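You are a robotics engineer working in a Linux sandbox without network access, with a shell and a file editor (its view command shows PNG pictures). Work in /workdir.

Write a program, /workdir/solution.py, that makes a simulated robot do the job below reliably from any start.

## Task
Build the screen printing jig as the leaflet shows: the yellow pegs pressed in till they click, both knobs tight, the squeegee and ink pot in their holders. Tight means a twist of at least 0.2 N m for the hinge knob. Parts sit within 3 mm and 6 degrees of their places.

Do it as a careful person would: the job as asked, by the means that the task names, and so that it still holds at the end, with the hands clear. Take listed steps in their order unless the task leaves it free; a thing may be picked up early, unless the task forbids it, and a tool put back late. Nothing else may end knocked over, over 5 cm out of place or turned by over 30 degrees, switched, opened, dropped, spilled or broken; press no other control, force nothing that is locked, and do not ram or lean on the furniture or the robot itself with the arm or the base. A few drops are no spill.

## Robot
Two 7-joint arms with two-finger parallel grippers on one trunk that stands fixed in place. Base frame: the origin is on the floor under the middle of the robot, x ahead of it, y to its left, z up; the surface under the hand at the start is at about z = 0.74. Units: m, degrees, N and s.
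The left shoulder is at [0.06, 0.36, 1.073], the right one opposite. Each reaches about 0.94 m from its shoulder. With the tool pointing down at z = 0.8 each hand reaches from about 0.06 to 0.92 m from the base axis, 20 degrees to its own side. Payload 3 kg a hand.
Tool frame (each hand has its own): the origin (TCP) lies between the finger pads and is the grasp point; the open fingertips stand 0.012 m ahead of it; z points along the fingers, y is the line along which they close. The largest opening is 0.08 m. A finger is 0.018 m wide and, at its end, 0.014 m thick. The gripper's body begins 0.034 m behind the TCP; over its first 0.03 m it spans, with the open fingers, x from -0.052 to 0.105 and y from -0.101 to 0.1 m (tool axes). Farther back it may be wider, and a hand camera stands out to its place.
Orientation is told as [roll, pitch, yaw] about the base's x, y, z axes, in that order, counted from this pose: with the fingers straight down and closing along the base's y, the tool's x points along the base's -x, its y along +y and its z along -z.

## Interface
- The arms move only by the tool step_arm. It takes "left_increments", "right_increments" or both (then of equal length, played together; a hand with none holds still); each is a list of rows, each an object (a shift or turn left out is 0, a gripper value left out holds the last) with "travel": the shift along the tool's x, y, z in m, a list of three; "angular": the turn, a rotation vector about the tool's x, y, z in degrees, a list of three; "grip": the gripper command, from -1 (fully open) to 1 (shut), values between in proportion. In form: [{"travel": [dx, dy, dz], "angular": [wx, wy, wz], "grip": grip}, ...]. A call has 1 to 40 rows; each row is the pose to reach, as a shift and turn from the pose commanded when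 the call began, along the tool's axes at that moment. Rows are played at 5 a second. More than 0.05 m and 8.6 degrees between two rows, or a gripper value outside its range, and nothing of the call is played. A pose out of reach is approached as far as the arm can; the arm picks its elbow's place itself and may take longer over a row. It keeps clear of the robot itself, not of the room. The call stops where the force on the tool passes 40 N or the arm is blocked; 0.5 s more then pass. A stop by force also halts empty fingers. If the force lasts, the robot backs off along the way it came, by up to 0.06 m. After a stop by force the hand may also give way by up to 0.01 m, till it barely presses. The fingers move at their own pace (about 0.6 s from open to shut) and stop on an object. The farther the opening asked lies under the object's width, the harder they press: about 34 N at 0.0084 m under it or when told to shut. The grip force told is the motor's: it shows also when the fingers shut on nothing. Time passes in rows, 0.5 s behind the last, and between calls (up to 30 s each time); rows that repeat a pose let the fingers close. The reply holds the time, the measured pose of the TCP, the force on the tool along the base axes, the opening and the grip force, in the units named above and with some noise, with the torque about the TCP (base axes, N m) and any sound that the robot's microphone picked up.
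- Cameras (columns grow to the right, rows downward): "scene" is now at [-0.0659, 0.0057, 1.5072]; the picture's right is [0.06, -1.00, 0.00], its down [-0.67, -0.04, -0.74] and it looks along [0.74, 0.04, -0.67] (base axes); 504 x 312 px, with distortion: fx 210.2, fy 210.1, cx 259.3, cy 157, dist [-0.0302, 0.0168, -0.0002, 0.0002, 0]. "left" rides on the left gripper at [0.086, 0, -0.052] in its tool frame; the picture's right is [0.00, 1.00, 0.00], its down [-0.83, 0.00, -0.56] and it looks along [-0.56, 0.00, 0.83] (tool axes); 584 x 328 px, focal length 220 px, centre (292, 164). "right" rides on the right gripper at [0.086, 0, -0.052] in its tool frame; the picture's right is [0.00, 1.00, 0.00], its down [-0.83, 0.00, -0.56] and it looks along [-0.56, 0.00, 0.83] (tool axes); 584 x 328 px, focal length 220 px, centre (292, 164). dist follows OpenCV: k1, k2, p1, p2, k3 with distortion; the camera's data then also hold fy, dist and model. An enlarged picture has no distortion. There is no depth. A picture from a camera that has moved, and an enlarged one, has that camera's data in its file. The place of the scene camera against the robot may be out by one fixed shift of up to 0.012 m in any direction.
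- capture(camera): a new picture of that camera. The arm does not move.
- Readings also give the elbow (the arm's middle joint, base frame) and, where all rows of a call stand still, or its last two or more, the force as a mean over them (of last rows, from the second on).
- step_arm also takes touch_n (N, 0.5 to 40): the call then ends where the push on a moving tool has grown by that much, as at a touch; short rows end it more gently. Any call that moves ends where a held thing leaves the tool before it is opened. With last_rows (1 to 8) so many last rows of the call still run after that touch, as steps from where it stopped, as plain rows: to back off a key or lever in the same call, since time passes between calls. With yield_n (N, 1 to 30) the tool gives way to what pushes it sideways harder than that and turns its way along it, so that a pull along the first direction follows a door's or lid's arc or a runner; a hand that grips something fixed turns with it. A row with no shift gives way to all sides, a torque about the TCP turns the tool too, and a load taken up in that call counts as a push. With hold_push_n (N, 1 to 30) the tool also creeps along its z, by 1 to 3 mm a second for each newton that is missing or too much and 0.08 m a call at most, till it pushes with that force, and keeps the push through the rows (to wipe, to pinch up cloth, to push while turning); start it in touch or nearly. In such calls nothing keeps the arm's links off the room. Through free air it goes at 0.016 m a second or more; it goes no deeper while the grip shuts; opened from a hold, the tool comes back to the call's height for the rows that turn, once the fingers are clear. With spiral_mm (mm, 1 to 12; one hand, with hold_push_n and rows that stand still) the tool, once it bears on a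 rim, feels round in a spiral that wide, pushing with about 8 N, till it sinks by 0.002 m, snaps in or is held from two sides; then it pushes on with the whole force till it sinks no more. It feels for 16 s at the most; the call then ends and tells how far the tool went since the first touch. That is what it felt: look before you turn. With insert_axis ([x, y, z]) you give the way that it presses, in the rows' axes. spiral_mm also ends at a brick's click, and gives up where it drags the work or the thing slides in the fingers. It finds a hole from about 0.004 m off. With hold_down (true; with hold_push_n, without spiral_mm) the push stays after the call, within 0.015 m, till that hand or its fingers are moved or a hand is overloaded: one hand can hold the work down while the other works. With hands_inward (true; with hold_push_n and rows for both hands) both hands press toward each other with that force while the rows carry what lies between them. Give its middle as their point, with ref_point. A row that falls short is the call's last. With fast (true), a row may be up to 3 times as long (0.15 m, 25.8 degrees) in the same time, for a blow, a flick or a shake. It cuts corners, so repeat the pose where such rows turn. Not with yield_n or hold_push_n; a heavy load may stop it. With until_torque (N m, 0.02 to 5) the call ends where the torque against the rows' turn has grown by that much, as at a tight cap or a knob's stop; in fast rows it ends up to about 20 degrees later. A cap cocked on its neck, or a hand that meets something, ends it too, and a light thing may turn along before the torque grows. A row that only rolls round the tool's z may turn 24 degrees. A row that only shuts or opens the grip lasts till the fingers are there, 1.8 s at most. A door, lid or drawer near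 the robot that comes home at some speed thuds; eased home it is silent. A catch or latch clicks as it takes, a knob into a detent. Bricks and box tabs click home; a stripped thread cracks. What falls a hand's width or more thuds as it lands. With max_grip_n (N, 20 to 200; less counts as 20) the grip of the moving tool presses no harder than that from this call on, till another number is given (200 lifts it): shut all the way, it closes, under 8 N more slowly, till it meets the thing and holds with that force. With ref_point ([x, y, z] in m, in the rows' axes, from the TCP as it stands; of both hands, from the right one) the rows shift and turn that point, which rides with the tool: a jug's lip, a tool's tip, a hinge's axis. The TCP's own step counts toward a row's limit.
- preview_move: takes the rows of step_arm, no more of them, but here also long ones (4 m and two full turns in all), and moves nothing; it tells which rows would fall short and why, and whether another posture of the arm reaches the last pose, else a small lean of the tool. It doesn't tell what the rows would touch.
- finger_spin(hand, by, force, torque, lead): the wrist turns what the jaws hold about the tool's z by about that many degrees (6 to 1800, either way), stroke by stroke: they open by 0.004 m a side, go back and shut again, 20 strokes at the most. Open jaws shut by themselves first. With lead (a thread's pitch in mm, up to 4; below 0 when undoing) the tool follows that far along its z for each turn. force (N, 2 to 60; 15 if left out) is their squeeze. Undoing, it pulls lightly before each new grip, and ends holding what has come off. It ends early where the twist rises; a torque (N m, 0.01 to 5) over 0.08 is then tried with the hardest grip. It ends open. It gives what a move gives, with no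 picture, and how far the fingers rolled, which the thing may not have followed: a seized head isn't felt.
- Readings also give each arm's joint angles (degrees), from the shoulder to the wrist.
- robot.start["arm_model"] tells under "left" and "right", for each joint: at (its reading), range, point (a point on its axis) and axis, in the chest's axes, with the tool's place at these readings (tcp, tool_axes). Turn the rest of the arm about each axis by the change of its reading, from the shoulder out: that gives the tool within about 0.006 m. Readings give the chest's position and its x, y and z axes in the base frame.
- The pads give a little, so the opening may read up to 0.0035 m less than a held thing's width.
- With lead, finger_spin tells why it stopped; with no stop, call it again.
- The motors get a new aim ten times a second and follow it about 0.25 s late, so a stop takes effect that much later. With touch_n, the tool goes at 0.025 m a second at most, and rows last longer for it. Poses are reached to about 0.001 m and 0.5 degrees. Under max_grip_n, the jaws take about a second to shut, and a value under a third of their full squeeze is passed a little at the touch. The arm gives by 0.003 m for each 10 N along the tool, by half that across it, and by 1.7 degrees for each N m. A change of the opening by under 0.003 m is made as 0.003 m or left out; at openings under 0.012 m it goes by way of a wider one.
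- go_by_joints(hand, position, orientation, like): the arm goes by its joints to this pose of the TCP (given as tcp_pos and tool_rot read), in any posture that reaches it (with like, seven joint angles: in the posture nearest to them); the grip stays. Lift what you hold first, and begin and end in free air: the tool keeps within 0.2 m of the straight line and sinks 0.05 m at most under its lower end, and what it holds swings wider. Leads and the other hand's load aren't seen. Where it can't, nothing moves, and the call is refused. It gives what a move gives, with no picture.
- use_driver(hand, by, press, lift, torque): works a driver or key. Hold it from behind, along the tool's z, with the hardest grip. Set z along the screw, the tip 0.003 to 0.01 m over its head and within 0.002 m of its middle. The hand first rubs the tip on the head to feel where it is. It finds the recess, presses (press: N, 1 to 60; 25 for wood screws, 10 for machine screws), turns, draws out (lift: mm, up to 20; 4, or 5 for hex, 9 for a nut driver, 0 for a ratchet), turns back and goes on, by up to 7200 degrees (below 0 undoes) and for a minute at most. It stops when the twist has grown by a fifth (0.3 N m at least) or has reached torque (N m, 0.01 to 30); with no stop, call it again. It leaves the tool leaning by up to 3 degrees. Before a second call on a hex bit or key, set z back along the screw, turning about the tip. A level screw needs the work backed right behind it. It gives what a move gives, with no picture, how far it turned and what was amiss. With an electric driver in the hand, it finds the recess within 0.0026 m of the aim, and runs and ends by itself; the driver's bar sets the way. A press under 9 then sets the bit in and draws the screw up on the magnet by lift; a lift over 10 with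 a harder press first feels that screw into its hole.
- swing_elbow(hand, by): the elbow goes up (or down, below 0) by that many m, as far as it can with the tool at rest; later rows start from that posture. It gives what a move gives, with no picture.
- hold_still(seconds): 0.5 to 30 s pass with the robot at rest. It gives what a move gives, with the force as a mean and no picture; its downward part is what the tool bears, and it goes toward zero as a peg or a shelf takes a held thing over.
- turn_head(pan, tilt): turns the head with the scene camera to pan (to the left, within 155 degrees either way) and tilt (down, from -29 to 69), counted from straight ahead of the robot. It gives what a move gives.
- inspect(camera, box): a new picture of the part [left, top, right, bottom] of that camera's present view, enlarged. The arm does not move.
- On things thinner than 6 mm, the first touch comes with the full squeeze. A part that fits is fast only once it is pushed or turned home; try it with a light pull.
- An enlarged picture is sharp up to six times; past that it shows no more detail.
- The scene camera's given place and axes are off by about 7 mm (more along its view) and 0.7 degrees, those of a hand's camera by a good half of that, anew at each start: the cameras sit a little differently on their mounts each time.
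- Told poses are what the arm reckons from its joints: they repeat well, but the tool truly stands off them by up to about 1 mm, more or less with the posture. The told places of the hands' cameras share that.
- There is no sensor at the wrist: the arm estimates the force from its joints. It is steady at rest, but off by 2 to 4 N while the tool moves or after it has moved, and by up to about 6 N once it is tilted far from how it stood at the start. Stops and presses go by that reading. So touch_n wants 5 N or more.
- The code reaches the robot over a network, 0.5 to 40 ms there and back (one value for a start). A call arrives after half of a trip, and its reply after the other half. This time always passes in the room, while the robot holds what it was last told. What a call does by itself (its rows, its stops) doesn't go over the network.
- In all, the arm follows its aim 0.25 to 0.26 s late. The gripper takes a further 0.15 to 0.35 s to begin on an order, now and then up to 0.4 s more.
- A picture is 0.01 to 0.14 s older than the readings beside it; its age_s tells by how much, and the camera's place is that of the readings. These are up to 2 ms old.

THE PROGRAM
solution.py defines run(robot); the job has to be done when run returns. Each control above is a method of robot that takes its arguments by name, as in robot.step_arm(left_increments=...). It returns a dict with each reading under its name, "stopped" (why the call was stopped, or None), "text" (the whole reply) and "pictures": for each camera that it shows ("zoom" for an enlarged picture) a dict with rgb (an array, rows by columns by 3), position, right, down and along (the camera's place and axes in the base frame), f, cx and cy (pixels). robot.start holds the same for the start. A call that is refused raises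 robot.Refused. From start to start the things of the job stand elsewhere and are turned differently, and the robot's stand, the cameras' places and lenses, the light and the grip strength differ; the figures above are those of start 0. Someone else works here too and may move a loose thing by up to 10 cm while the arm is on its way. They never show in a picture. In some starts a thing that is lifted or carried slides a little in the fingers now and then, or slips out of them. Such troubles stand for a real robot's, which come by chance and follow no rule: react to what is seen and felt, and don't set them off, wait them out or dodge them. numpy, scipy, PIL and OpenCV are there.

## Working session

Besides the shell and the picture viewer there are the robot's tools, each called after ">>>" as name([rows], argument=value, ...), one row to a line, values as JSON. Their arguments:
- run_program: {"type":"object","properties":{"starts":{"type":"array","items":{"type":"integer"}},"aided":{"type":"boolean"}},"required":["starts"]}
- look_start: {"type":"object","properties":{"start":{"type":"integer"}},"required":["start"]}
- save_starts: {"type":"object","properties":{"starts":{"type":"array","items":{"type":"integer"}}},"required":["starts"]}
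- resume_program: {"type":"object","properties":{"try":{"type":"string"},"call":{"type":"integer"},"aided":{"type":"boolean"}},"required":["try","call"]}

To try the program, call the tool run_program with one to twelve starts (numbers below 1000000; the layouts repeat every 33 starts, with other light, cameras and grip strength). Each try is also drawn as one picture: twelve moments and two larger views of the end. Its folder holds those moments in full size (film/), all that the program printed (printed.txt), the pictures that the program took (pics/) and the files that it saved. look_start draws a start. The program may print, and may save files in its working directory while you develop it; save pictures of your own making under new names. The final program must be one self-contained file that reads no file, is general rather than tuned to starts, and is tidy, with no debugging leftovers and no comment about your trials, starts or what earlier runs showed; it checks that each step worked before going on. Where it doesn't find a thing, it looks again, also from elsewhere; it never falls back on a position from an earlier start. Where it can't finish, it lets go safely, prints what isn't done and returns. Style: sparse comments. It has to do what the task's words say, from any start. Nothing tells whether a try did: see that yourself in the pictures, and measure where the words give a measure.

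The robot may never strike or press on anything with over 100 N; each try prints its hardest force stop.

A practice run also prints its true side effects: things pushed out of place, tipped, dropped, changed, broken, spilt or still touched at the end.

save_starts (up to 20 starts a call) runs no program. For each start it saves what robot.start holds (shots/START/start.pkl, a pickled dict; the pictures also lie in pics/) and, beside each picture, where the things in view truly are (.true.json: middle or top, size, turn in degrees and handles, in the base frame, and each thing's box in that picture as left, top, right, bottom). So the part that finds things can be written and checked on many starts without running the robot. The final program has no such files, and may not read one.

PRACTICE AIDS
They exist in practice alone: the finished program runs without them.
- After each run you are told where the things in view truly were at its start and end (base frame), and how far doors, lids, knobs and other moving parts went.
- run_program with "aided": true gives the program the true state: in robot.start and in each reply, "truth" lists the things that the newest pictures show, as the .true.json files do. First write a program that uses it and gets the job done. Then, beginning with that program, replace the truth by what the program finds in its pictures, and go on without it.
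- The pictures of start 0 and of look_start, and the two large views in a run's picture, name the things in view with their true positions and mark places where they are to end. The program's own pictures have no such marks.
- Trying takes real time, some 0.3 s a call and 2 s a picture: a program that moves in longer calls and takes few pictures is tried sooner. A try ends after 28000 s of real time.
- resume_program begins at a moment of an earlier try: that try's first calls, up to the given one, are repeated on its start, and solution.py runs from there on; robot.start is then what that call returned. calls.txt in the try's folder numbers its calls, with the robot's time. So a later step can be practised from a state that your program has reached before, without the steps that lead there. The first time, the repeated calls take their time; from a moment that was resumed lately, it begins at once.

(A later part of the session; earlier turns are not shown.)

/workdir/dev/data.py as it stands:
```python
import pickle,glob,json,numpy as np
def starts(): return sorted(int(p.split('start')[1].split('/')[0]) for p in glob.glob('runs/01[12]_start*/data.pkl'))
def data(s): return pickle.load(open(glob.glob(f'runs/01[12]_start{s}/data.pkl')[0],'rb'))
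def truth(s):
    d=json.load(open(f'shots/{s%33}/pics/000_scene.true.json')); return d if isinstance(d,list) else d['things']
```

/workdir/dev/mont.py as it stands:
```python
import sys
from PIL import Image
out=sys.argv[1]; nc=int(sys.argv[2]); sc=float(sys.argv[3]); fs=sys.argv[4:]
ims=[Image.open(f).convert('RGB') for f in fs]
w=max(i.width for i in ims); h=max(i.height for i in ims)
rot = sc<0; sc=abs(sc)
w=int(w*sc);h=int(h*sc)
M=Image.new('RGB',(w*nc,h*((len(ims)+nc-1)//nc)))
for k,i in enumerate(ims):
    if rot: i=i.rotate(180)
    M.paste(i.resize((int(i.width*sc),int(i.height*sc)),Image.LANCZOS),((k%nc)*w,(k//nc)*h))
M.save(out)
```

```bash
cd /workdir && cat dev/ev.sh dev/sh.sh dev/trace.py dev/harness.py dev/build.sh; tail -40 runs/016_start0/ev.txt | cut -c1-220
```

```text
#!/bin/bash
# ev.sh RUN a b [width] : events between calls a and b
awk -v a=$2 -v b=$3 '$1+0>=a&&$1+0<=b&&!/unwind|SNAP/' /workdir/runs/$1/ev.txt | sed -E 's/ +/ /g' | cut -c1-${4:-170}
sh () 
{ 
    awk -v a=$2 -v b=$3 '{ if (match($0,/^  \[[0-9]+\]/)) { n=substr($0,4,RLENGTH-4)+0; if(n>=a&&n<=b&&$2!="inspect") print } }' runs/$1/log.txt | sed -E 's/(left|right) joints allow a turn about the tool.s z of/J/; s/ +/ /g' | cut -c1-${4:-260}
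}


# ---- dev tracing
import os as _os, pickle as _pk, time as _time, resource as _res
cv2.setNumThreads(1)
_ev=open('ev.txt','w'); _os.makedirs('ov',exist_ok=True); _os.makedirs('st',exist_ok=True)
_J=[None]; _depth=[0]; _last=[None]
_NAMES={'screen bumper':BUMPER,'register peg':PEG,'hinge shim':SHIM,'keeper plate':KEEPER,'hinge block':BLOCK,'tag platen':PLATEN,'hinge knob':KNOB,'sealed ink pot':POT,'tag screen':SCREEN,'tag squeegee':SQUEEGEE,'printing jig base':BASE}
def _n(): return _J[0].link.robot.n if _J[0] else 0
def EV(*x):
    t=_J[0].link.state['time_s'] if _J[0] else 0
    print(f'{_n()} t{t:.0f}'+' '*_depth[0],*x,file=_ev,flush=True); LOG('##',*x)
def _v(v,k=1,d=1): return '['+' '.join(f'{x*k:.{d}f}' for x in v)+']'
def _err(t):
    T=_J[0].link.robot.truth if _J[0] else None
    c=[x for x in (T or []) if _NAMES.get(x['name']) is t.kind]
    if not c: return ''
    m=t.middle
    if t.kind is BASE: m=t.pose.p+(0,0,0.016)
    e=min([(m-x['centre']) for x in c],key=norm)
    return ' e'+_v(e,1000) if norm(e)<0.03 else ''
def _d(x):
    if isinstance(x,Arm): return x.side[0].upper()
    if isinstance(x,Kind): return x.name
    if isinstance(x,Thing): return f'{x.kind.name}{_v(x.middle,1000)} y{heading(x.pose.R[:,0 if x.pose.R[2,2]>.7 or x.kind.period else 2]):.1f} t{angle(x.pose.R[:,2],Z):.1f} s{x.score:.2f}'+_err(x)
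    if isinstance(x,Seat): return 'seat'+_v(x.pose.p,1000,0)
    if isinstance(x,Plan):
        if not x.route: return 'NOPLAN'
        T=x.place@x.grasp
        return f'{_d(x.arm)} {x.route} c{x.cost:.1f} w{x.width*1000:.0f} tilt{angle(T.R[:,2],-Z):.0f} at{_v(x.grasp.p,1000,0)} z{_v(x.grasp.R[:,2])}'
    if isinstance(x,Pose): return f'{_v(x.p,1000)} yaw{tool_yaw(x.R):.0f} tilt{angle(x.R[:,2],-Z):.0f}'
    if isinstance(x,View): return ''
    if isinstance(x,(list,tuple)): return ' '.join(_d(y) for y in x)
    if isinstance(x,np.ndarray): return _v(x,1000,0) if x.ndim==1 else ''
    if isinstance(x,float): return f'{x:.3f}'
    return '' if x is None else str(x)[:60]
def _overlay(name,views,things,crop=None):
    ims=[]
    for v in views:
        s=1.5 if v.size[0]<700 else 0.8
        im=cv2.resize(v.rgb,None,fx=s,fy=s,interpolation=cv2.INTER_CUBIC)
        for t in things:
            S=Sighting(v,t.kind,t.pose)
            for q in v.project(t.pose@S.points): cv2.circle(im,(int((q[0]+.5)*s*16-8),int((q[1]+.5)*s*16-8)),12,(255,0,255),-1,cv2.LINE_AA,4)
        ims.append(im)
    w=max(i.shape[1] for i in ims)
    cv2.imwrite(f'ov/{_n():04d}_{name}.jpg',np.vstack([np.pad(i,((0,0),(0,w-i.shape[1]),(0,0))) for i in ims])[...,::-1],[cv2.IMWRITE_JPEG_QUALITY,85])
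_refine=refine
def refine(views,*a,**k):
    t=_refine(views,*a,**k); _last[0]=(views,t); return t
def _wrap(cls,name,after=None,quiet=False):
    f=getattr(cls,name,None)
    if f is None: return
    def g(self,*a,**k):
        if isinstance(self,Bench): _J[0]=self
        if not quiet: EV('>',name,_d(self) if isinstance(self,Arm) else '',_d(a))
        _depth[0]+=1; t0=_time.process_time()
        try: r=f(self,*a,**k)
        except TROUBLES as e:
            _depth[0]-=1
            if not getattr(e,'seen',0):
                e.seen=1; LOG(_tb.format_exc()*(not isinstance(e,Setback))); EV('!',name,e,_d(_last[0][1]) if _last[0] else '')
                if _last[0]: _overlay('fail_'+name,_last[0][0],[_last[0][1]])
            raise
        finally: pass
        _depth[0]-=1; dt=_time.process_time()-t0
        note=after(self,a,r) if after else None
        if note is not None or quiet: EV('=',name,note if note is not None else _d(r),f'cpu{dt:.0f}'*(dt>3))
        return r
    setattr(cls,name,g)
def _fit(tag):
    def h(self,a,r):
        views,t=_last[0]; _overlay(tag,views,[t]); return _d(t)
    return h
def _hand(self,a,r):
    L=a[0].load
    if r: _overlay('hand',a[1],[r])
    return (_d(r) if r else 'hidden')+' in '+_v(L.pose.p,1000)+_v(rotvec(L.pose.R))
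def _stock(self,a,r): return '\n      '+'\n      '.join(_d(t) for t in self.loose if self.side_of(t)==a[0].side)
def _exam(self,a,r):
    if r: _overlay('exam',_last[0][0],[r])
    return _d(r)
def _cal(self,a,r): return _d(self.base)+' '+' '.join(_v(x.lens_error.p,1000)+_v(rotvec(x.lens_error.R),1,2) for x in self.arms)
def _ret(self,a,r): return _d(r)
_ALL={k:v for k,v in globals().items() if isinstance(v,Kind)}; _ALL.update({'T'+k:v for k,v in TRAYS.items()})
_ALL.update({f'S{k.name}{i}':s for k,ss in STEPS.items() for i,s in enumerate(ss)})
class _P(_pk.Pickler):
    def persistent_id(s,o):
        if isinstance(o,Link): return 'LINK'
        if isinstance(o,(Kind,Seat)): return next(k for k,v in _ALL.items() if v is o)
    def reducer_override(s,o):
        return NotImplemented
def _plain(o):
    if isinstance(o,Link): return ('@','LINK')
    if isinstance(o,(Kind,Seat)): return ('@',next(k for k,v in _ALL.items() if v is o))
    if isinstance(o,(Pose,Thing,Load,Arm)): return ('#',type(o).__name__,{k:_plain(v) for k,v in o.__dict__.items()})
    if isinstance(o,dict): return ('D',[(_plain(k),_plain(v)) for k,v in o.items()])
    if isinstance(o,(list,tuple,set)): return ('L',type(o).__name__,[_plain(v) for v in o])
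    return ('=',o)
def _rich(o,link):
    if o[0]=='@': return link if o[1]=='LINK' else _ALL[o[1]]
    if o[0]=='#':
        x=object.__new__(globals()[o[1]]); x.__dict__.update({k:_rich(v,link) for k,v in o[2].items()}); return x
    if o[0]=='D': return {_rich(k,link):_rich(v,link) for k,v in o[1]}
    if o[0]=='L': return {'list':list,'tuple':tuple,'set':set}[o[1]](_rich(v,link) for v in o[2])
    return o[1]
def _snap(job):
    _pk.dump((_plain(job.__dict__),{k:v for k,v in job.link.state.items() if k not in('pictures','truth')}),open(f'st/{_n()}.pkl','wb'))
def _restore(robot,path):
    job=object.__new__(Job); link=Link(robot); d,state=_pk.load(open(path,'rb')); link.state={**state,**link.state}
    job.__dict__.update(_rich(d,link)); _J[0]=job; robot.n=int(_os.path.basename(path)[:-4]); return job
def _snapping(name):
    f=getattr(Job,name,None)
    if f is None: return
    def g(self,*a,**k):
        _J[0]=self; _snap(self); EV('SNAP',name,_d(a),f'mem{_res.getrusage(0).ru_maxrss//1024}'); return f(self,*a,**k)
    setattr(Job,name,g)
for _name,_after,_q in (('find_base',_cal,0),('feel_base',_ret,1),('stock_up',_stock,0),('examine',_exam,1),('search',None,0),('follow_base',_fit('base'),1),
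        ('look_in_hand',_hand,1),('pick',None,0),('grip',lambda s,a,r:f'w{a[0].width*1000:.1f} '+_d(_last[0][1]),1),('hand_over',None,0),('set_down',None,0),('line_up',_ret,1),
        ('insert',lambda s,a,r:f'{r} off'+_v(a[0].pose.p-a[2].p,1000),1),('sits',lambda s,a,r:f'{r} '+_fit('sits')(s,a,r),1),('recover',None,0),('make_room',None,0),('roll',None,0),('push',None,0),('put_aside',None,0),('tighten',None,0),('meeting',_ret,1),
        ('draw_base_near',None,0),('put_base_back',None,0),('press_home',None,0),('check',None,0)):
    _wrap(Job,_name,_after,_q)
_wrap(Arm,'press',lambda s,a,r:_d(a)+' '+_d(r),1)
_wrap(Arm,'grope',lambda s,a,r:_d(r),1)
for _name in ('work_on','draw_base_near','put_base_back'): _snapping(_name)
_wrap(Job,'prepare',None,0)


# ---- dev harness
import time as _time, re as _re, traceback as _tb
np.set_printoptions(precision=2,suppress=True,linewidth=200)
_log=open('log.txt','w')
def LOG(*x): print(*x,file=_log,flush=True)
def _short(t):
    for a,b in (('the force on the tool changed by as much as was asked','TOUCH'),("; the commanded pose now lies on the row's line, as far along as the tool got",'~line'),('; the commanded pose is now the measured one','~meas'),(' (right hand)',''),(' (left hand)',''),('tool went since the first touch','went'),('it sank and bears again, or is held from two sides','SANK')): t=t.replace(a,b)
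    return t
class Spy:
    def __init__(s,robot): s._r=robot; s.start=robot.start; s.Refused=robot.Refused; s.n=0; s.truth=robot.start.get('truth')
    def __getattr__(s,name):
        f=getattr(s._r,name)
        def g(**a):
            t0=_time.time()
            try: r=f(**a)
            except s.Refused as e:
                LOG('  REFUSED',name,e); raise
            s.n+=1; dt=_time.time()-t0
            if r.get('truth'): s.truth=r['truth']
            if name=='preview_move':
                LOG(f'  [{s.n}] preview',r['text'][:150].replace('\n',' ')); return r
            if name in('inspect','capture'):
                LOG(f'  [{s.n}] {name} {a.get("camera")} ({dt:.1f})'); return r
            sides=[k[:-11] for k in a if k.endswith('_increments')] or [a.get('hand','right')]
            opt={k:v for k,v in a.items() if not k.endswith('_increments') and k not in('insert_axis','like','orientation','position','hand')}
            extra=[l for l in r['text'].split('\n') if not _re.match(r'(time_s|left_|right_|chest|head|left joints|right joints|\w+ joints)',l)]
            for side in sides:
                rows=a.get(side+'_increments',[])
                LOG(f'  [{s.n}] t{r["time_s"]:.0f}({dt:.1f}) {side[0]} {name[:6]}{len(rows)}',opt or '',np.array(r[side+'_tcp_pos'])*1000,np.array(r[side+'_tool_rot']),'F',np.array(r[side+'_ft_force']),'T',np.array(r[side+'_torque']),'w%.1f'%(r[side+'_grip_width']*1000),'g%.0f'%r[side+'_finger_force'],'q'+','.join('%.0f'%q for q in r[side+'_joint angles']),_short(' | '.join(extra)))
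            return r
        return g
_run=run
def run(robot):
    t=_time.time()
    try: _run(Spy(robot))
    except Exception:
        LOG(_tb.format_exc()); print(_tb.format_exc().strip().split("\n")[-1][:200])
    LOG('real time',_time.time()-t)
#!/bin/bash
# dev/build.sh [dev files]: development build ; dev/build.sh --final : clean build
cd /workdir
if [ "$1" == "--final" ]; then cat src/*.py | grep -v 'DEBUG' > solution.py
else cat src/*.py dev/trace.py "$@" dev/harness.py > solution.py; fi
python3 -m py_compile solution.py && python3 -m pyflakes solution.py 2>/dev/null
wc -l solution.py
1010 t2227 > recover  
1016 t2240  ! follow_base the base is not where it was base[725.7 56.1 773.0] y-0.4 t0.0 s0.16 e[0.7 7.1 -0.0]
1025 t2255  ! follow_base the base is not where it was base[725.5 49.3 773.0] y-0.5 t0.0 s0.25 e[0.5 0.3 -0.0]
1025 t2255 SNAP work_on ink pot mem318
1031 t2268 = examine ink pot[645.1 -40.6 777.4] y-82.2 t1.4 s0.82 e[0.1 -0.6 0.4] 
1031 t2268 > pick  ink pot[645.1 -40.6 777.4] y-82.2 t1.4 s0.82 e[0.1 -0.6 0.4] L seat c0.0 w32 tilt1 at[-0 0 25] z[0.0 0.0 -1.0]
1038 t2286  = grip w32.0 ink pot[645.7 -41.0 777.4] y96.1 t0.5 s0.78 e[-0.3 0.0 0.4] 
1044 t2291  = look_in_hand ink pot[651.0 -40.4 804.0] y89.4 t0.8 s0.81 e[-0.0 -0.4 1.0] in [-0.6 -0.1 23.9][-179.4 -0.0 -1.4] 
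1044 t2291  = follow_base ink pot[651.2 -44.7 805.8] y88.9 t20.6 s0.52 e[0.2 -4.7 2.8] 
1044 t2291 = line_up [651.1 -40.2 778.9] yaw-91 tilt1 
1047 t2312  = grope False 
1047 t2312 = insert False off[0.1 0.1 10.1] 
1052 t2316  = look_in_hand ink pot[649.6 -38.5 799.6] y88.6 t0.7 s0.76 e[-0.4 -0.5 1.6] in [-0.8 0.1 23.4][-179.6 -0.1 -2.9] 
1052 t2316  = follow_base ink pot[649.5 -42.4 801.5] y87.9 t20.0 s0.36 e[-0.5 -4.4 3.5] 
1052 t2316 = line_up [650.9 -40.3 778.4] yaw-91 tilt2 
1055 t2336  = grope False 
1055 t2336 = insert False off[3.5 5.2 10.4] 
1060 t2341  = look_in_hand ink pot[650.9 -40.1 799.8] y88.6 t0.7 s0.83 e[-0.1 -0.1 1.8] in [-1.0 0.3 23.0][-179.9 -0.2 -4.1] 
1060 t2341  = follow_base ink pot[651.0 -44.1 801.6] y88.7 t19.8 s0.38 e[-0.0 -4.1 3.6] 
1060 t2341 = line_up [650.8 -40.5 778.0] yaw-90 tilt3 
1063 t2353  = grope False 
1063 t2353 = insert False off[7.1 6.9 10.9] 
1064 t2354 > set_down  L seat[-80 -91 0]
1067 t2359  = look_in_hand ink pot[640.9 -128.6 796.6] y80.1 t0.7 s0.85 e[-0.1 0.4 1.6] in [-1.3 0.5 22.8][-179.8 -0.4 -5.6] 
1074 t2371 ! follow_base the base is not where it was base[725.7 49.6 772.9] y-0.6 t0.0 s0.27 e[0.7 0.6 -0.1]
1083 t2387 ! follow_base the base is not where it was base[725.3 49.6 772.9] y-0.6 t0.0 s0.28 e[0.3 0.6 -0.1]
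1083 t2387 > recover  
1086 t2390  ! follow_base the base is not where it was base[725.9 50.1 773.0] y-0.5 t0.0 s0.28 e[0.9 1.1 -0.0]
1095 t2405  ! follow_base the base is not where it was base[725.7 49.9 773.0] y-0.5 t0.0 s0.29 e[0.7 0.9 -0.0]
1095 t2405 SNAP work_on ink pot mem319
1101 t2419 = examine ink pot[642.0 -127.6 770.2] y87.7 t0.3 s0.60 e[-0.0 0.4 0.2] 
1101 t2419 > pick  ink pot[642.0 -127.6 770.2] y87.7 t0.3 s0.60 e[-0.0 0.4 0.2] R seat c0.0 w32 tilt0 at[-0 0 25] z[0.0 0.0 -1.0]
1106 t2431  = grip w32.0 ink pot[641.8 -127.3 770.2] y-113.8 t0.5 s0.75 e[-0.2 -0.3 0.2] 
1111 t2436  = look_in_hand ink pot[651.2 -40.9 803.6] y-90.6 t0.8 s0.73 e[-0.8 0.1 0.6] in [0.2 0.4 24.7][179.6 0.1 0.9] 
1111 t2436  ! follow_base the base is not where it was base[725.3 46.1 773.0] y-0.9 t0.0 s0.14 e[0.3 -2.9 0.0]
1111 t2436 > recover  
1112 t2437  > set_down  R
1114 t2439   = look_in_hand ink pot[641.2 -127.6 800.1] y-119.8 t1.1 s0.64 e[-0.8 0.4 1.1] in [0.0 0.6 24.3][179.5 -0.0 2.1] 
1124 t2459  ! follow_base the base is not where it was base[725.9 49.5 772.9] y-0.6 t0.0 s0.27 e[0.8 0.5 -0.1]
1133 t2475  ! follow_base the base is not where it was base[725.7 49.8 772.9] y-0.5 t0.0 s0.28 e[0.7 0.8 -0.1]
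```

```bash
cd /workdir && dev/ev.sh 016_start0 560 720 | head -60; ls runs/016_start0/ov | awk '$1>"0600"' | head -40
```

```text
560 t1324 = press 14 0.778 0.004 False 
560 t1324 = insert True off[0.9 0.1 1.1] 
564 t1327 = follow_base ink pot[589.0 -43.8 805.5] y89.8 t20.8 s0.37 e[-1.0 -4.8 28.5] 
564 t1327 = sits True ink pot[589.4 -38.7 777.1] y89.2 t1.6 s0.82 e[-0.6 0.3 0.1] 
569 t1340 = examine squeegee[857.5 -256.6 755.1] y60.2 t91.3 s0.74 e[0.5 0.4 -1.9] 
569 t1340 > pick squeegee[857.5 -256.6 755.1] y60.2 t91.3 s0.74 e[0.5 0.4 -1.9] R hand over c2.9 w72 tilt14 at[0 -10 27] z[0.0 1.0 0.3]
574 t1348 = grip w71.4 squeegee[858.0 -257.4 755.3] y-119.3 t90.2 s0.79 e[1.0 -0.4 -1.7] 
576 t1351 > hand_over R seat[105 0 2]
577 t1351 = look_in_hand squeegee[858.1 -257.3 782.2] y-119.7 t90.2 s0.95 e[1.1 -0.3 -0.8] in [28.4 0.4 1.4][58.5 -57.6 -75.5] 
578 t1351 = meeting [676.2 0.0 873.3] yaw118 tilt52 
580 t1357 = look_in_hand squeegee[674.0 4.3 867.0] y24.4 t52.8 s0.91 e[-1.0 1.3 0.0] in [28.4 0.6 1.3][58.4 -57.5 -75.6] 
583 t1366 = look_in_hand squeegee[674.1 4.2 866.8] y24.3 t52.8 s0.86 e[-0.9 0.2 0.8] in [28.6 0.9 0.7][58.5 -57.6 -75.6] 
585 t1371 = grip w18.0 squeegee[674.1 4.2 866.8] y24.3 t52.8 s0.86 e[-0.9 0.2 0.8] 
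594 t1389 = look_in_hand squeegee[774.9 50.1 821.8] y89.3 t0.2 s0.92 e[-0.1 0.1 -0.2] in [4.7 0.1 44.7][-179.5 -0.4 11.2] 
594 t1389 = follow_base base[670.0 51.6 773.0] y-0.6 t0.0 s0.75 e[0.0 0.6 -0.0] 
594 t1389 = line_up [774.9 51.4 801.9] yaw-90 tilt7 
596 t1397 = insert True off[-0.2 -0.6 -0.3] 
600 t1400 = follow_base base[670.0 51.6 773.0] y-0.6 t0.0 s0.75 e[0.0 0.6 -0.0] 
600 t1400 = sits True squeegee[774.9 50.0 784.4] y89.3 t0.4 s0.99 e[-0.1 0.0 0.4] 
600 t1400 > put_base_back 
600 t1400 > push L [525.4 55.8 760.4] yaw178 tilt35 [70 -2 0] 0.080
609 t1420 = follow_base base[674.8 56.8 772.9] y-1.1 t0.0 s0.16 e[0.8 6.8 -0.1] 
609 t1420 > push L [537.2 51.5 760.4] yaw180 tilt35 [58 -1 0] 0.080
618 t1438 = follow_base base[679.8 56.9 772.9] y-0.9 t0.0 s0.17 e[-0.2 6.9 -0.1] 
618 t1438 > push L [544.5 51.4 760.1] yaw-0 tilt25 [53 -0 0] 0.080
627 t1458 = follow_base base[726.1 53.5 772.9] y-1.6 t0.0 s0.12 e[1.1 4.5 -0.1] 
627 t1458 > check 
639 t1466 = follow_base base[725.4 49.8 773.0] y-0.6 t0.0 s0.21 e[0.4 0.8 -0.0] 
645 t1481 = examine ink pot[644.5 -40.8 777.7] y-0.4 t4.4 s0.80 e[0.5 -0.8 0.7] 
645 t1481 > pick ink pot[644.5 -40.8 777.7] y-0.4 t4.4 s0.80 e[0.5 -0.8 0.7] L seat c0.0 w32 tilt4 at[-0 0 25] z[0.0 0.0 -1.0]
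652 t1498 = grip w31.6 ink pot[645.0 -41.2 777.6] y-91.3 t3.6 s0.78 e[-0.0 -0.2 0.6] 
658 t1504 = look_in_hand ink pot[651.3 -39.7 803.7] y-90.6 t1.6 s0.81 e[0.3 -0.7 0.7] in [0.3 -0.5 24.6][-0.1 -179.8 -2.5] 
658 t1504 = follow_base ink pot[651.4 -47.2 803.1] y-91.1 t18.7 s0.37 e[0.4 -8.2 0.1] 
658 t1504 = line_up [651.0 -40.6 779.5] yaw-91 tilt2 
661 t1525 = grope False 
661 t1525 = insert False off[1.0 0.6 9.5] 
666 t1529 = look_in_hand ink pot[650.0 -39.9 800.1] y-90.7 t0.4 s0.83 e[0.0 0.1 1.1] in [0.2 -0.2 24.0][0.1 179.9 1.5] 
666 t1529 = follow_base ink pot[649.6 -45.5 801.2] y-91.4 t20.3 s0.37 e[-0.4 -5.5 2.2] 
666 t1529 = line_up [650.9 -40.7 778.9] yaw-91 tilt1 
669 t1540 = grope False 
669 t1540 = insert True off[-5.8 0.1 1.4] 
673 t1544 = follow_base ink pot[649.6 -45.5 801.2] y-91.4 t20.3 s0.37 e[4.6 -4.5 24.2] 
679 t1553 = sits False ink pot[650.6 -40.6 777.0] y-90.8 t4.2 s0.23 e[5.6 0.4 -0.0] 
679 t1553 > press_home ink pot[645.3 -40.4 778.3] y-90.5 t0.6 s1.00 e[0.3 0.6 1.3] seat[-80 -91 0]
686 t1569 ! follow_base the base is not where it was base[723.2 45.6 773.0] y0.3 t0.0 s0.11 e[-1.8 -3.4 -0.0]
686 t1569 > recover 
692 t1582 ! follow_base the base is not where it was base[725.4 55.9 773.0] y-0.6 t0.0 s0.16 e[0.4 6.9 -0.0]
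701 t1597 ! follow_base the base is not where it was base[725.1 49.4 772.9] y-0.6 t0.0 s0.27 e[0.1 0.4 -0.1]
706 t1609 = examine ink pot[644.8 -40.6 777.6] y11.4 t0.4 s0.77 e[-0.2 0.4 0.6] 
706 t1609 > pick ink pot[644.8 -40.6 777.6] y11.4 t0.4 s0.77 e[-0.2 0.4 0.6] L seat c0.0 w32 tilt0 at[-0 0 25] z[0.0 0.0 -1.0]
713 t1627 = grip w32.0 ink pot[645.6 -40.4 777.6] y101.8 t0.4 s0.85 e[0.6 0.6 0.6] 
719 t1632 = look_in_hand ink pot[651.8 -40.3 803.6] y89.9 t1.4 s0.83 e[-0.2 -0.3 1.6] in [-0.7 0.0 24.8][-179.6 0.1 -2.1] 
719 t1632 = follow_base ink pot[651.9 -46.4 803.9] y89.5 t20.5 s0.39 e[-0.1 -6.4 1.9] 
719 t1632 = line_up [650.9 -40.3 779.8] yaw-91 tilt1 
0600_base.jpg
0600_sits.jpg
0609_base.jpg
0618_base.jpg
0627_base.jpg
0639_base.jpg
0645_exam.jpg
0658_base.jpg
0658_hand.jpg
0666_base.jpg
0666_hand.jpg
0673_base.jpg
0679_sits.jpg
0686_fail_follow_base.jpg
0692_fail_follow_base.jpg
0701_fail_follow_base.jpg
0706_exam.jpg
0719_base.jpg
0719_hand.jpg
0727_base.jpg
0727_hand.jpg
0734_base.jpg
0740_sits.jpg
0747_fail_follow_base.jpg
0753_fail_follow_base.jpg
0762_fail_follow_base.jpg
0768_exam.jpg
0781_base.jpg
0781_hand.jpg
0789_base.jpg
0789_hand.jpg
0801_base.jpg
0807_sits.jpg
0820_fail_follow_base.jpg
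0826_fail_follow_base.jpg
0835_fail_follow_base.jpg
0840_exam.jpg
0853_base.jpg
0853_hand.jpg
0861_base.jpg
```

```bash
cd /workdir && . dev/sh.sh; sh 016_start0 600 627 300; python3 dev/mont.py /tmp/m.jpg 2 0.6 runs/016_start0/ov/0600_base.jpg runs/016_start0/ov/0609_base.jpg runs/016_start0/ov/0639_base.jpg runs/016_start0/ov/0701_fail_follow_base.jpg
```

```text
 [601] t1401(0.7) r go_by_0 [ 460.2 -520. 1020. ] [-0.3 0.1 -0.1] F [-2.7 -0.9 -1.5] T [-0.11 -0.19 0.09] w79.9 g0 q6,-18,-28,144,-11,53,-13 
 [602] t1406(3.6) l step_a20 [525.2 56.4 810.2] [ 0. 34.8 178.5] F [ 3.3 -0.2 1.3] T [-0.17 0.18 -0.08] w79.6 g0 q87,46,-58,134,-53,-17,-78 
 [603] t1410(2.7) l step_a18 {'touch_n': 7} [525.7 55.5 760.5] [ -0.1 35.3 178. ] F [1.4 0.6 1.2] T [-0.18 0.1 -0.07] w79.6 g0 q88,58,-57,131,-46,-23,-77 
 [604] t1412(6.3) l step_a19 {'touch_n': 25} [543.1 55. 761.8] [ -0.6 35.1 178.1] F [2.9 0.7 0.8] T [-0.18 0.2 -0.18] w79.6 g0 q84,56,-55,128,-48,-21,-77 stopped in row 8: TOUCH~line
 [605] t1413(2.4) l step_a3 [535.2 55.4 760.3] [ -0.6 35.1 178.2] F [2.1 0.9 0.7] T [-0.22 0.19 -0.13] w79.6 g0 q85,57,-56,129,-47,-21,-77 
 [606] t1415(1.5) l step_a6 [535.4 56. 810.4] [ 0. 35.1 178.5] F [3.4 1.5 1.3] T [-0.27 0.29 -0.25] w79.6 g0 q86,46,-57,132,-53,-16,-79 
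 [607] t1416(0.6) r go_by_0 [ 460.2 -520. 1020. ] [-0.3 0.1 -0.1] F [-2. -0.4 -1.1] T [-0.13 -0.08 0.05] w79.9 g0 q6,-18,-28,144,-11,53,-13 
 [608] t1420(3.1) l step_a17 [679. 59.4 958.5] [ 0. 7.4 -86.7] F [ 3.2 1.4 -1.6] T [-0.19 0.2 0.04] w79.6 g0 q46,35,-23,88,7,64,-64 
 [610] t1420(0.7) r go_by_0 [ 460.2 -520. 1020. ] [-0.3 0.1 -0.1] F [-1.8 -0.2 -0.9] T [-0.14 -0.05 0.05] w79.9 g0 q6,-18,-28,144,-11,53,-13 
 [611] t1424(3.0) l step_a17 [537.4 51.2 810.6] [ 0.2 35.1 179.6] F [3.7 1.2 1.1] T [-0.09 0.44 -0.19] w79.6 g0 q85,46,-57,130,-59,-15,-72 
 [612] t1429(3.4) l step_a18 {'touch_n': 7} [536.9 51.6 760.2] [ -0.5 35.1 179.2] F [3.4 0.9 1.8] T [-0.04 0.28 -0.06] w79.6 g0 q86,58,-56,127,-53,-20,-70 
 [613] t1430(5.9) l step_a16 {'touch_n': 25} [550.7 49.5 763.5] [ -0.4 34.8 178.7] F [-0.5 1.9 1.3] T [-0.21 0.11 -0.16] w79.6 g0 q82,56,-55,125,-55,-19,-71 stopped in row 6: TOUCH~line
 [614] t1432(1.6) l step_a3 [542.3 49.4 763.1] [ -0.4 34.8 178.7] F [2.1 1.3 0.6] T [-0.3 0.22 -0.08] w79.6 g0 q84,57,-56,126,-54,-20,-71 
 [615] t1433(1.5) l step_a6 [542.3 50.3 813. ] [ -0.4 34.8 178.7] F [3.5 0.4 1.2] T [-0.15 0.35 -0.3 ] w79.6 g0 q82,44,-55,129,-60,-13,-73 
 [616] t1434(0.6) r go_by_0 [ 460.2 -520. 1020. ] [-0.3 0.1 -0.1] F [-1.2 0.2 -1.9] T [-0.14 -0.01 0.06] w79.9 g0 q6,-18,-28,144,-11,53,-13 
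 [617] t1438(3.3) l step_a17 [686. 56.6 958.6] [ 0.1 7.6 -86.4] F [ 2.6 1.8 -1.3] T [-0.36 0.21 0.08] w79.6 g0 q43,36,-20,85,6,64,-63 
 [619] t1439(0.8) r go_by_0 [ 460.2 -520. 1020. ] [-0.3 0.1 -0.1] F [-1.6 -1.9 -1. ] T [ 0.11 -0.01 0.06] w79.9 g0 q6,-18,-28,144,-11,53,-13 
 [620] t1443(3.1) l step_a16 [544.6 51.2 810.5] [ -0.2 -25.1 -0.4] F [ 2.3 0.3 -2. ] T [-0.28 -0.04 -0.2 ] w79.6 g0 q74,36,-32,131,35,-0,14 
 [621] t1447(3.7) l step_a18 {'touch_n': 7} [544. 51.7 760.1] [ -0.2 -25.1 -0.5] F [ 2.1 2.2 -0.3] T [-0.44 0.07 -0.11] w79.6 g0 q65,42,-23,128,36,-6,14 
 [622] t1451(17.0) l step_a15 {'touch_n': 25} [591.9 50.1 758.4] [ 0.2 -24.4 -0.5] F [-12.9 0.2 1.4] T [-0.12 0.41 0. ] w79.6 g0 q62,46,-24,120,34,-0,13 
 [623] t1452(2.5) l step_a3 [589.3 51.4 759.8] [ 0. -25. -0.3] F [ 1. 0.8 -0.8] T [-0.29 -0.01 0.12] w79.6 g0 q62,45,-24,121,34,-2,13 
 [624] t1454(1.4) l step_a6 [589.7 51.2 809.1] [ 0. -25. -0.3] F [ 2.5 0. -1. ] T [-0.16 0.31 -0.08] w79.6 g0 q68,39,-31,124,32,3,14 
 [625] t1454(0.6) r go_by_0 [ 460.2 -519.9 1020. ] [-0.3 0.1 -0.1] F [-0.2 -1.5 -0.3] T [0.04 0.01 0.07] w79.9 g0 q6,-18,-28,144,-11,53,-13 
 [626] t1458(2.9) l step_a16 [730.8 57.2 958.9] [ -0.1 7.8 -84.8] F [ 3.1 -0.1 -0.4] T [-0.02 0.2 -0.16] w79.6 g0 q36,44,-15,70,4,71,-62 
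```

View /tmp/m.jpg

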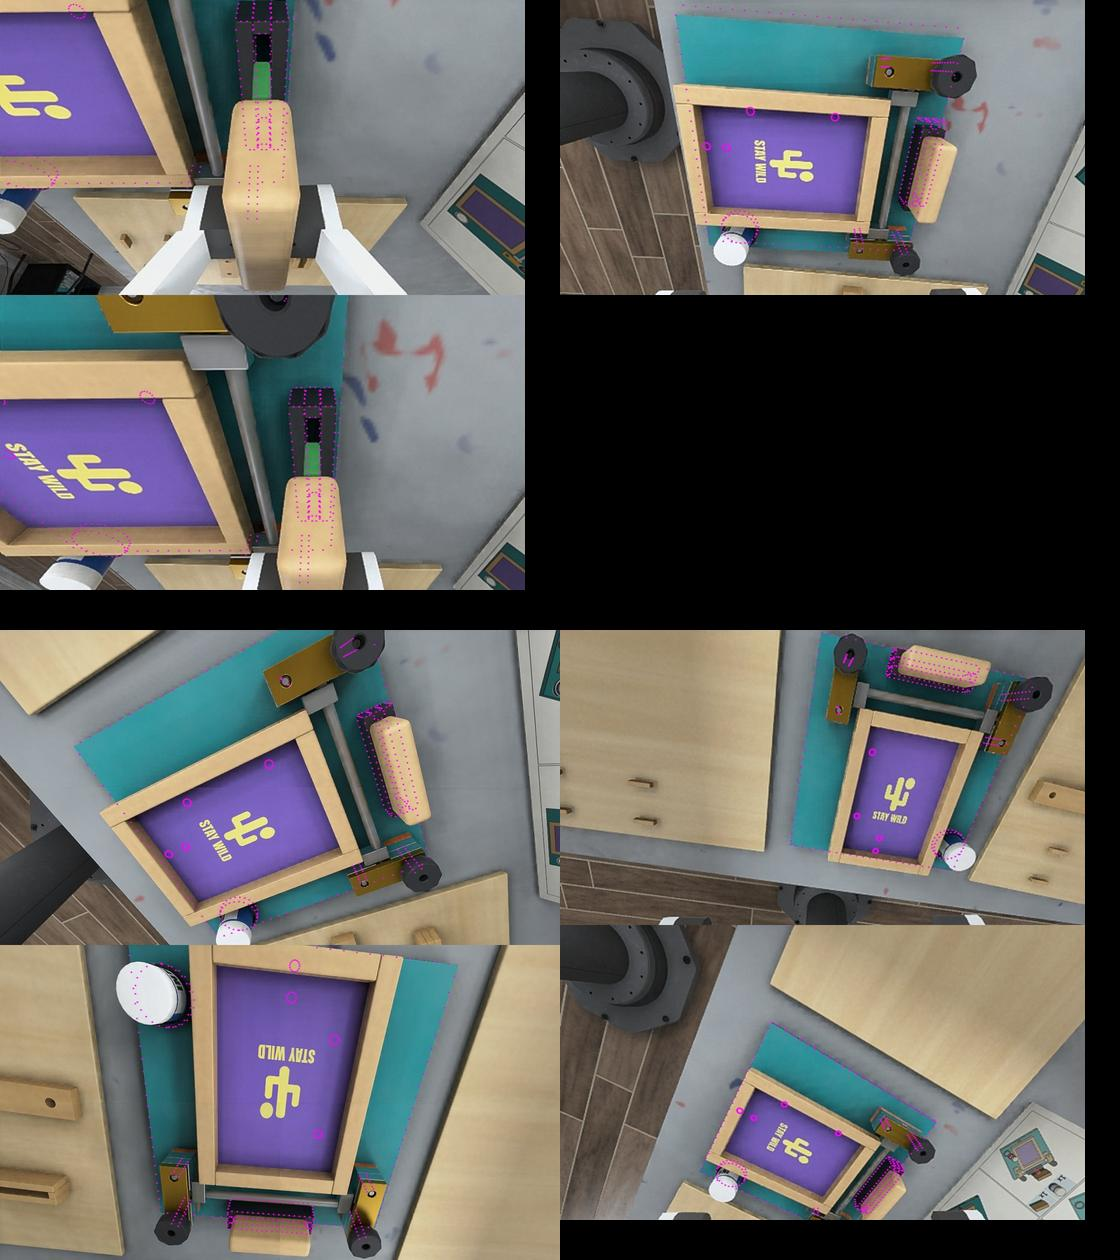

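```bash
cd /workdir && ls runs/016_start0/pics | head -5; ls runs/016_start0/pics | wc -l; ls runs/016_start0/pics | awk '$1>"6"' | head -20; cat runs/016_start0/pics/609_zoom.json 2>/dev/null; ls runs/016_start0/st; cat dev/off.py | head -50; head -5 runs/016_start0/calls.txt; sed -n 609,612p runs/016_start0/calls.txt
```

```text
000_left.json
000_left.png
000_right.json
000_right.png
000_scene.json
628
607_zoom.json
607_zoom.png
608_zoom.json
608_zoom.png
619_zoom.json
619_zoom.png
620_zoom.json
620_zoom.png
623_zoom.json
623_zoom.png
625_zoom.json
625_zoom.png
627_zoom.json
627_zoom.png
633_zoom.json
633_zoom.png
636_zoom.json
636_zoom.png
639_zoom.json
639_zoom.png
1025.pkl
1095.pkl
116.pkl
136.pkl
183.pkl
202.pkl
245.pkl
277.pkl
299.pkl
325.pkl
347.pkl
373.pkl
395.pkl
420.pkl
444.pkl
466.pkl
491.pkl
502.pkl
523.pkl
533.pkl
564.pkl
600.pkl
639.pkl
701.pkl
73.pkl
762.pkl
835.pkl
86.pkl
902.pkl
964.pkl
import sys,time,pickle; sys.path.insert(0,'dev')
from data import *
from PIL import Image
for f in sorted(glob.glob('src/[12]*.py')): exec(compile(open(f).read(),f,'exec'))
np.set_printoptions(precision=2,suppress=True,linewidth=200)
cv2.setNumThreads(1)
class FakeArm:
    def __init__(s,side): s.side=side; s.lens_error=Pose(); s.balance=np.ones(3); s.sign=1 if side=='left' else -1
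def load_views(s,cal=None):
    d=data(s); arms={k:FakeArm(k) for k in('right','left')}; out={}
    for k,side,p,R,w,g in d['views']:
        a=arms[side]; a.pose=Pose(p,R); a.width=w
        if cal: a.lens_error=Pose(*cal[side]); a.balance=cal.get(side+'b',np.ones(3))
        out.setdefault(k if k=='cal' else side,[]).append(View(g,a))
    return arms,out
def draw(v,things,s=1.0,crop=None):
    im=cv2.resize(v.rgb,None,fx=s,fy=s,interpolation=cv2.INTER_CUBIC)
    for t in things:
        S=Sighting(v,t.kind,t.pose)
        for q in v.project(t.pose@S.points): cv2.circle(im,(int((q[0]+.5)*s*16-8),int((q[1]+.5)*s*16-8)),12,(255,0,255),-1,cv2.LINE_AA,4)
    return im
def sheet(ims,nc,out):
    h=max(i.shape[0] for i in ims); w=max(i.shape[1] for i in ims)
    M=np.zeros((h*-(-len(ims)//nc),w*nc,3),np.uint8)
    for k,i in enumerate(ims): M[k//nc*h:k//nc*h+i.shape[0],k%nc*w:k%nc*w+i.shape[1]]=i
    Image.fromarray(M).save(out)
1 2.8 s step_arm
2 4.0 s go_by_joints
3 6.3 s step_arm
4 6.4 s capture
5 11.1 s step_arm
609 1419.6 s inspect
610 1420.5 s go_by_joints
611 1424.5 s step_arm
612 1428.7 s step_arm
```

```bash
cd /workdir && tail -22 runs/016_start6/ev.txt | cut -c1-200; . dev/sh.sh; n=$(grep "put_base_back" runs/016_start6/ev.txt | head -1 | cut -d' ' -f1); sh 016_start6 $n 9999 260
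```

```text
541 t1288 = examine squeegee[890.6 -323.0 777.0] y160.7 t0.2 s0.86 e[0.6 1.0 2.0] 
541 t1288 > pick  squeegee[890.6 -323.0 777.0] y160.7 t0.2 s0.86 e[0.6 1.0 2.0] R seat c0.9 w18 tilt15 at[-15 0 41] z[0.3 0.0 -1.0]
546 t1298  = grip w18.1 squeegee[890.9 -322.8 776.8] y-19.2 t0.0 s0.95 e[0.9 1.2 1.8] 
551 t1305  = look_in_hand squeegee[702.8 91.2 823.7] y-0.6 t0.7 s0.78 e[-0.2 1.2 0.7] in [-2.7 0.0 43.6][1.5 -164.3 0.0] 
551 t1305  = follow_base base[703.0 -12.6 774.5] y90.3 t0.0 s0.73 e[-2.0 1.4 1.5] 
551 t1305 = line_up [688.1 92.2 799.7] yaw1 tilt16 
554 t1315  = grope False 
554 t1315 = insert True off[0.6 0.6 -0.1] 
558 t1318  = follow_base base[703.0 -12.6 774.5] y90.3 t0.0 s0.73 e[-2.0 1.4 1.5] 
558 t1318 = sits True squeegee[703.1 92.9 785.6] y0.3 t0.1 s0.98 e[0.1 0.9 1.6] 
558 t1318 SNAP put_base_back  mem314
558 t1318 > put_base_back  
558 t1318  > push  R [562.7 -18.0 762.0] yaw-178 tilt35 [75 3 0] 0.080
566 t1338  ! follow_base the base is not where it was base[705.4 -11.3 774.5] y90.4 t0.0 s0.23 e[0.4 2.7 1.5]
574 t1354  = follow_base base[705.6 -12.9 774.5] y90.6 t0.0 s0.61 e[0.6 1.1 1.5] 
574 t1354  > push  R [565.3 -19.3 762.0] yaw-177 tilt35 [73 3 0] 0.080
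581 t1373  = follow_base base[712.5 -11.5 774.5] y91.4 t0.0 s0.76 e[0.5 0.5 1.5] 
581 t1373  > push  R [573.6 -14.9 762.0] yaw-179 tilt35 [66 2 0] 0.080
588 t1390  ! follow_base the base is not where it was base[713.3 -9.6 774.5] y91.5 t0.0 s0.23 e[0.3 2.4 1.5]
596 t1406  = follow_base base[713.4 -11.4 774.5] y91.5 t0.0 s0.66 e[0.4 0.6 1.5] 
596 t1406 > check  
606 t1413  = follow_base base[713.0 -11.3 774.5] y91.4 t0.0 s0.76 e[0.0 0.7 1.5] 
 [559] t1324(4.8) r step_a25 [577.6 -5.4 847.1] [ -0.3 29.1 161.4] F [ 0.6 -0.4 1.2] T [0.12 0.15 0.14] w79.6 g0 q27,30,10,116,-63,31,-73 
 [560] t1325(1.5) r step_a6 [562.1 -17.7 811.4] [ 0. 34.8 -178. ] F [-1.2 0.1 1.4] T [ 0.1 -0.03 0.03] w79.6 g0 q29,32,3,119,-95,18,-60 
 [561] t1330(3.8) r step_a18 {'touch_n': 7} [562.8 -17.9 762.5] [ 0. 34.8 -178.1] F [-2.6 0. 2. ] T [ 0.14 -0.17 0.11] w79.6 g0 q29,39,3,114,-103,19,-52 
 [562] t1332(4.4) r step_a20 {'touch_n': 25} [578.3 -16.7 762.8] [ 0.2 34.8 -178.3] F [-4.5 0.5 2. ] T [-0.18 -0.17 -0.24] w79.6 g0 q29,40,3,112,-101,18,-55 stopped in row 7: TOUCH~line
 [563] t1333(1.8) r step_a3 [570.7 -17.3 761.9] [ 0.3 35.3 -177.7] F [ 0. -0.6 0.6] T [ 0.22 -0.05 0.07] w79.6 g0 q29,39,3,113,-103,19,-52 
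 [564] t1334(1.3) r step_a6 [570. -18.1 812. ] [ 0.3 35.3 -177.7] F [0.2 1.5 0.3] T [-0.04 -0.05 -0.08] w79.6 g0 q29,32,3,118,-95,18,-61 
 [565] t1338(3.2) r step_a17 [710.5 -20.3 960.1] [ 0.2 7.1 88.5] F [ 1.1 -1.3 0.2] T [ 0.21 0.07 -0.09] w79.6 g0 q20,43,13,71,-16,71,-53 
 [567] t1343(3.5) r step_a18 [ 460.2 -520.7 1019.5] [ 0. 0. -0.1] F [ 0.6 -1.2 -0.2] T [0.34 0.15 0.08] w79.6 g0 q-12,-16,-10,144,-4,52,-19 
 [568] t1344(1.1) r go_by_0 [ 460.2 -520.3 1020.4] [0. 0. 0.] F [-0.2 0. 1.3] T [ 0.11 -0.11 0.06] w79.6 g0 q6,-18,-27,144,-10,53,-14 
 [569] capture scene (0.6)
 [570] t1349(4.0) r step_a22 [ 584.8 -102.4 1009.7] [ 0.1 9.5 159.2] F [-0.1 1.1 0.4] T [ 0.04 -0.06 -0.03] w79.6 g0 q36,7,-8,121,-8,46,-126 
 [571] t1351(1.1) r step_a4 [ 603.2 -46.3 1008.1] [ 0.2 10.5 -179.6] F [-1. -1.4 -0.9] T [ 0.23 -0.11 -0.03] w79.6 g0 q35,13,-4,114,-6,44,-145 
 [573] t1354(2.7) r step_a16 [ 588.8 -55.9 1008.3] [ 0.2 10.3 70.3] F [-0.7 0.2 -0.2] T [ 0.11 -0.1 -0.04] w79.6 g0 q49,20,-19,102,-0,68,-40 
 [575] t1360(3.6) r step_a19 [565.4 -18.8 812.6] [ -0.2 34.9 -177.5] F [-0.3 -0.3 0.8] T [ 0.02 -0.06 0.12] w79.6 g0 q65,38,-37,119,-79,-2,-63 
 [576] t1364(2.9) r step_a18 {'touch_n': 7} [565.7 -19.1 761.6] [ -0.2 34.9 -177.5] F [0.3 0.2 0.3] T [0.06 0.06 0. ] w79.6 g0 q67,49,-39,110,-99,-6,-36 
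 [577] t1366(5.2) r step_a20 {'touch_n': 25} [578.7 -20.5 760.7] [ 0.4 34.7 -177.8] F [-0.8 0.6 0.4] T [-0.09 0. -0.04] w79.6 g0 q68,50,-41,111,-82,-7,-52 stopped in row 8: TOUCH~line
 [578] t1368(1.2) r step_a4 [570.2 -18.8 761.1] [ -0.1 35.1 -177.4] F [-1.1 1.3 -0.9] T [ 0.15 -0.12 0.02] w79.6 g0 q77,58,-52,112,-78,-16,-49 
 [579] t1369(1.3) r step_a6 [569.7 -19.7 811.1] [ -0.1 35.2 -177.4] F [-1.2 1.6 0.2] T [ 0.03 -0.15 -0.07] w79.6 g0 q65,39,-37,118,-80,-2,-62 
 [580] t1373(2.7) r step_a17 [709.7 -21.5 959.6] [ 0.1 7.4 88.1] F [-1.3 -0.4 0.7] T [ 0.19 0.01 -0.04] w79.6 g0 q36,43,-11,71,1,70,-60 
 [582] t1377(2.8) r step_a16 [573.4 -15.1 812.9] [ -0.2 35.1 -178.6] F [-1. 1.1 1.5] T [ 0. -0.03 -0.08] w79.6 g0 q64,38,-35,118,-75,0,-67 
 [583] t1382(3.1) r step_a18 {'touch_n': 7} [574. -14.2 761.9] [ -0.2 35.1 -178.6] F [-0.2 0.1 0.9] T [-0.02 -0.02 0. ] w79.6 g0 q70,51,-43,112,-80,-8,-52 
 [584] t1383(4.7) r step_a18 {'touch_n': 25} [585.9 -13.9 762.4] [ -0.1 34.9 -178.5] F [-0.4 -0.1 1.7] T [0.01 0.03 0.03] w79.4 g0 q65,49,-38,111,-78,-5,-58 stopped in row 6: TOUCH~line
 [585] t1385(2.1) r step_a4 [578.4 -14.8 762. ] [ 0. 34.9 -178.5] F [0.5 1.7 1.3] T [-0.01 0.09 0.02] w79.6 g0 q68,50,-41,112,-80,-6,-54 
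 [586] t1386(1.5) r step_a6 [578.2 -15. 812.2] [ 0. 34.9 -178.5] F [-1.3 0.2 2. ] T [-0.06 0.06 -0.06] w79.6 g0 q61,38,-33,118,-74,1,-68 
 [587] t1390(2.7) r step_a16 [716.5 -18.7 959.5] [ 0. 7.6 87.7] F [-1.3 -0.1 0.3] T [ 0.08 -0.04 -0.06] w79.6 g0 q35,45,-8,68,-1,72,-59 
 [589] t1395(3.4) r step_a18 [ 460. -520.9 1020.9] [ 0. -0.3 0.2] F [-1. 0.6 -0.1] T [ 0.13 0. -0.02] w79.6 g0 q14,-20,-35,144,-14,53,-11 
 [590] t1396(0.6) r go_by_0 [ 460.3 -520.4 1020. ] [-0.1 -0.2 0.3] F [-1.5 0.9 1.1] T [ 0.11 -0.22 0. ] w79.6 g0 q14,-20,-35,144,-14,53,-11 
 [591] capture scene (0.5)
 [592] t1400(3.5) r step_a22 [ 603.3 -89.5 1010. ] [ 0. 9.2 164.4] F [-0.2 0.1 2.1] T [ 0.15 -0.07 -0.05] w79.6 g0 q43,11,-16,116,-5,47,-134 
 [593] t1402(0.9) r step_a3 [ 612.8 -49.4 1007.5] [ -0.1 10.5 179.7] F [-0.3 -1.2 0.5] T [ 0.01 -0.03 -0.04] w79.6 g0 q42,14,-12,112,-3,44,-147 
 [595] t1406(3.1) r step_a16 [ 599.2 -59.4 1008.3] [-0.2 10.3 69.6] F [-1.1 -0.1 2.6] T [ 0.17 -0.07 0.13] w79.6 g0 q55,22,-28,100,3,68,-42 
 [597] t1409(2.3) r step_a8 [719.4 -22.4 950.2] [ 0. 5.7 118.1] F [-0.3 -0.5 0.8] T [ 0.13 0.03 -0.02] w79.6 g0 q41,43,-17,75,7,64,-93 
 [602] t1413(3.3) r step_a18 [701.1 -10.6 951.2] [-0.1 5.5 -2. ] F [-1. -1.3 0.8] T [ 0.2 -0.18 -0.12] w79.6 g0 q49,48,-32,70,26,74,18 
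 [607] t1418(3.5) r step_a18 [ 460.2 -519.8 1019.8] [0.2 0.1 0. ] F [-1.7 -0.6 1.1] T [ 0.19 -0.04 0.06] w79.6 g0 q36,-29,-56,143,-28,58,0 
 [608] t1419(1.2) r go_by_0 [ 460.3 -520.1 1020. ] [ 0.2 -0.1 0. ] F [ 0.2 -0.6 1.5] T [0.1 0.08 0.01] w79.6 g0 q6,-18,-28,144,-10,53,-14 
```

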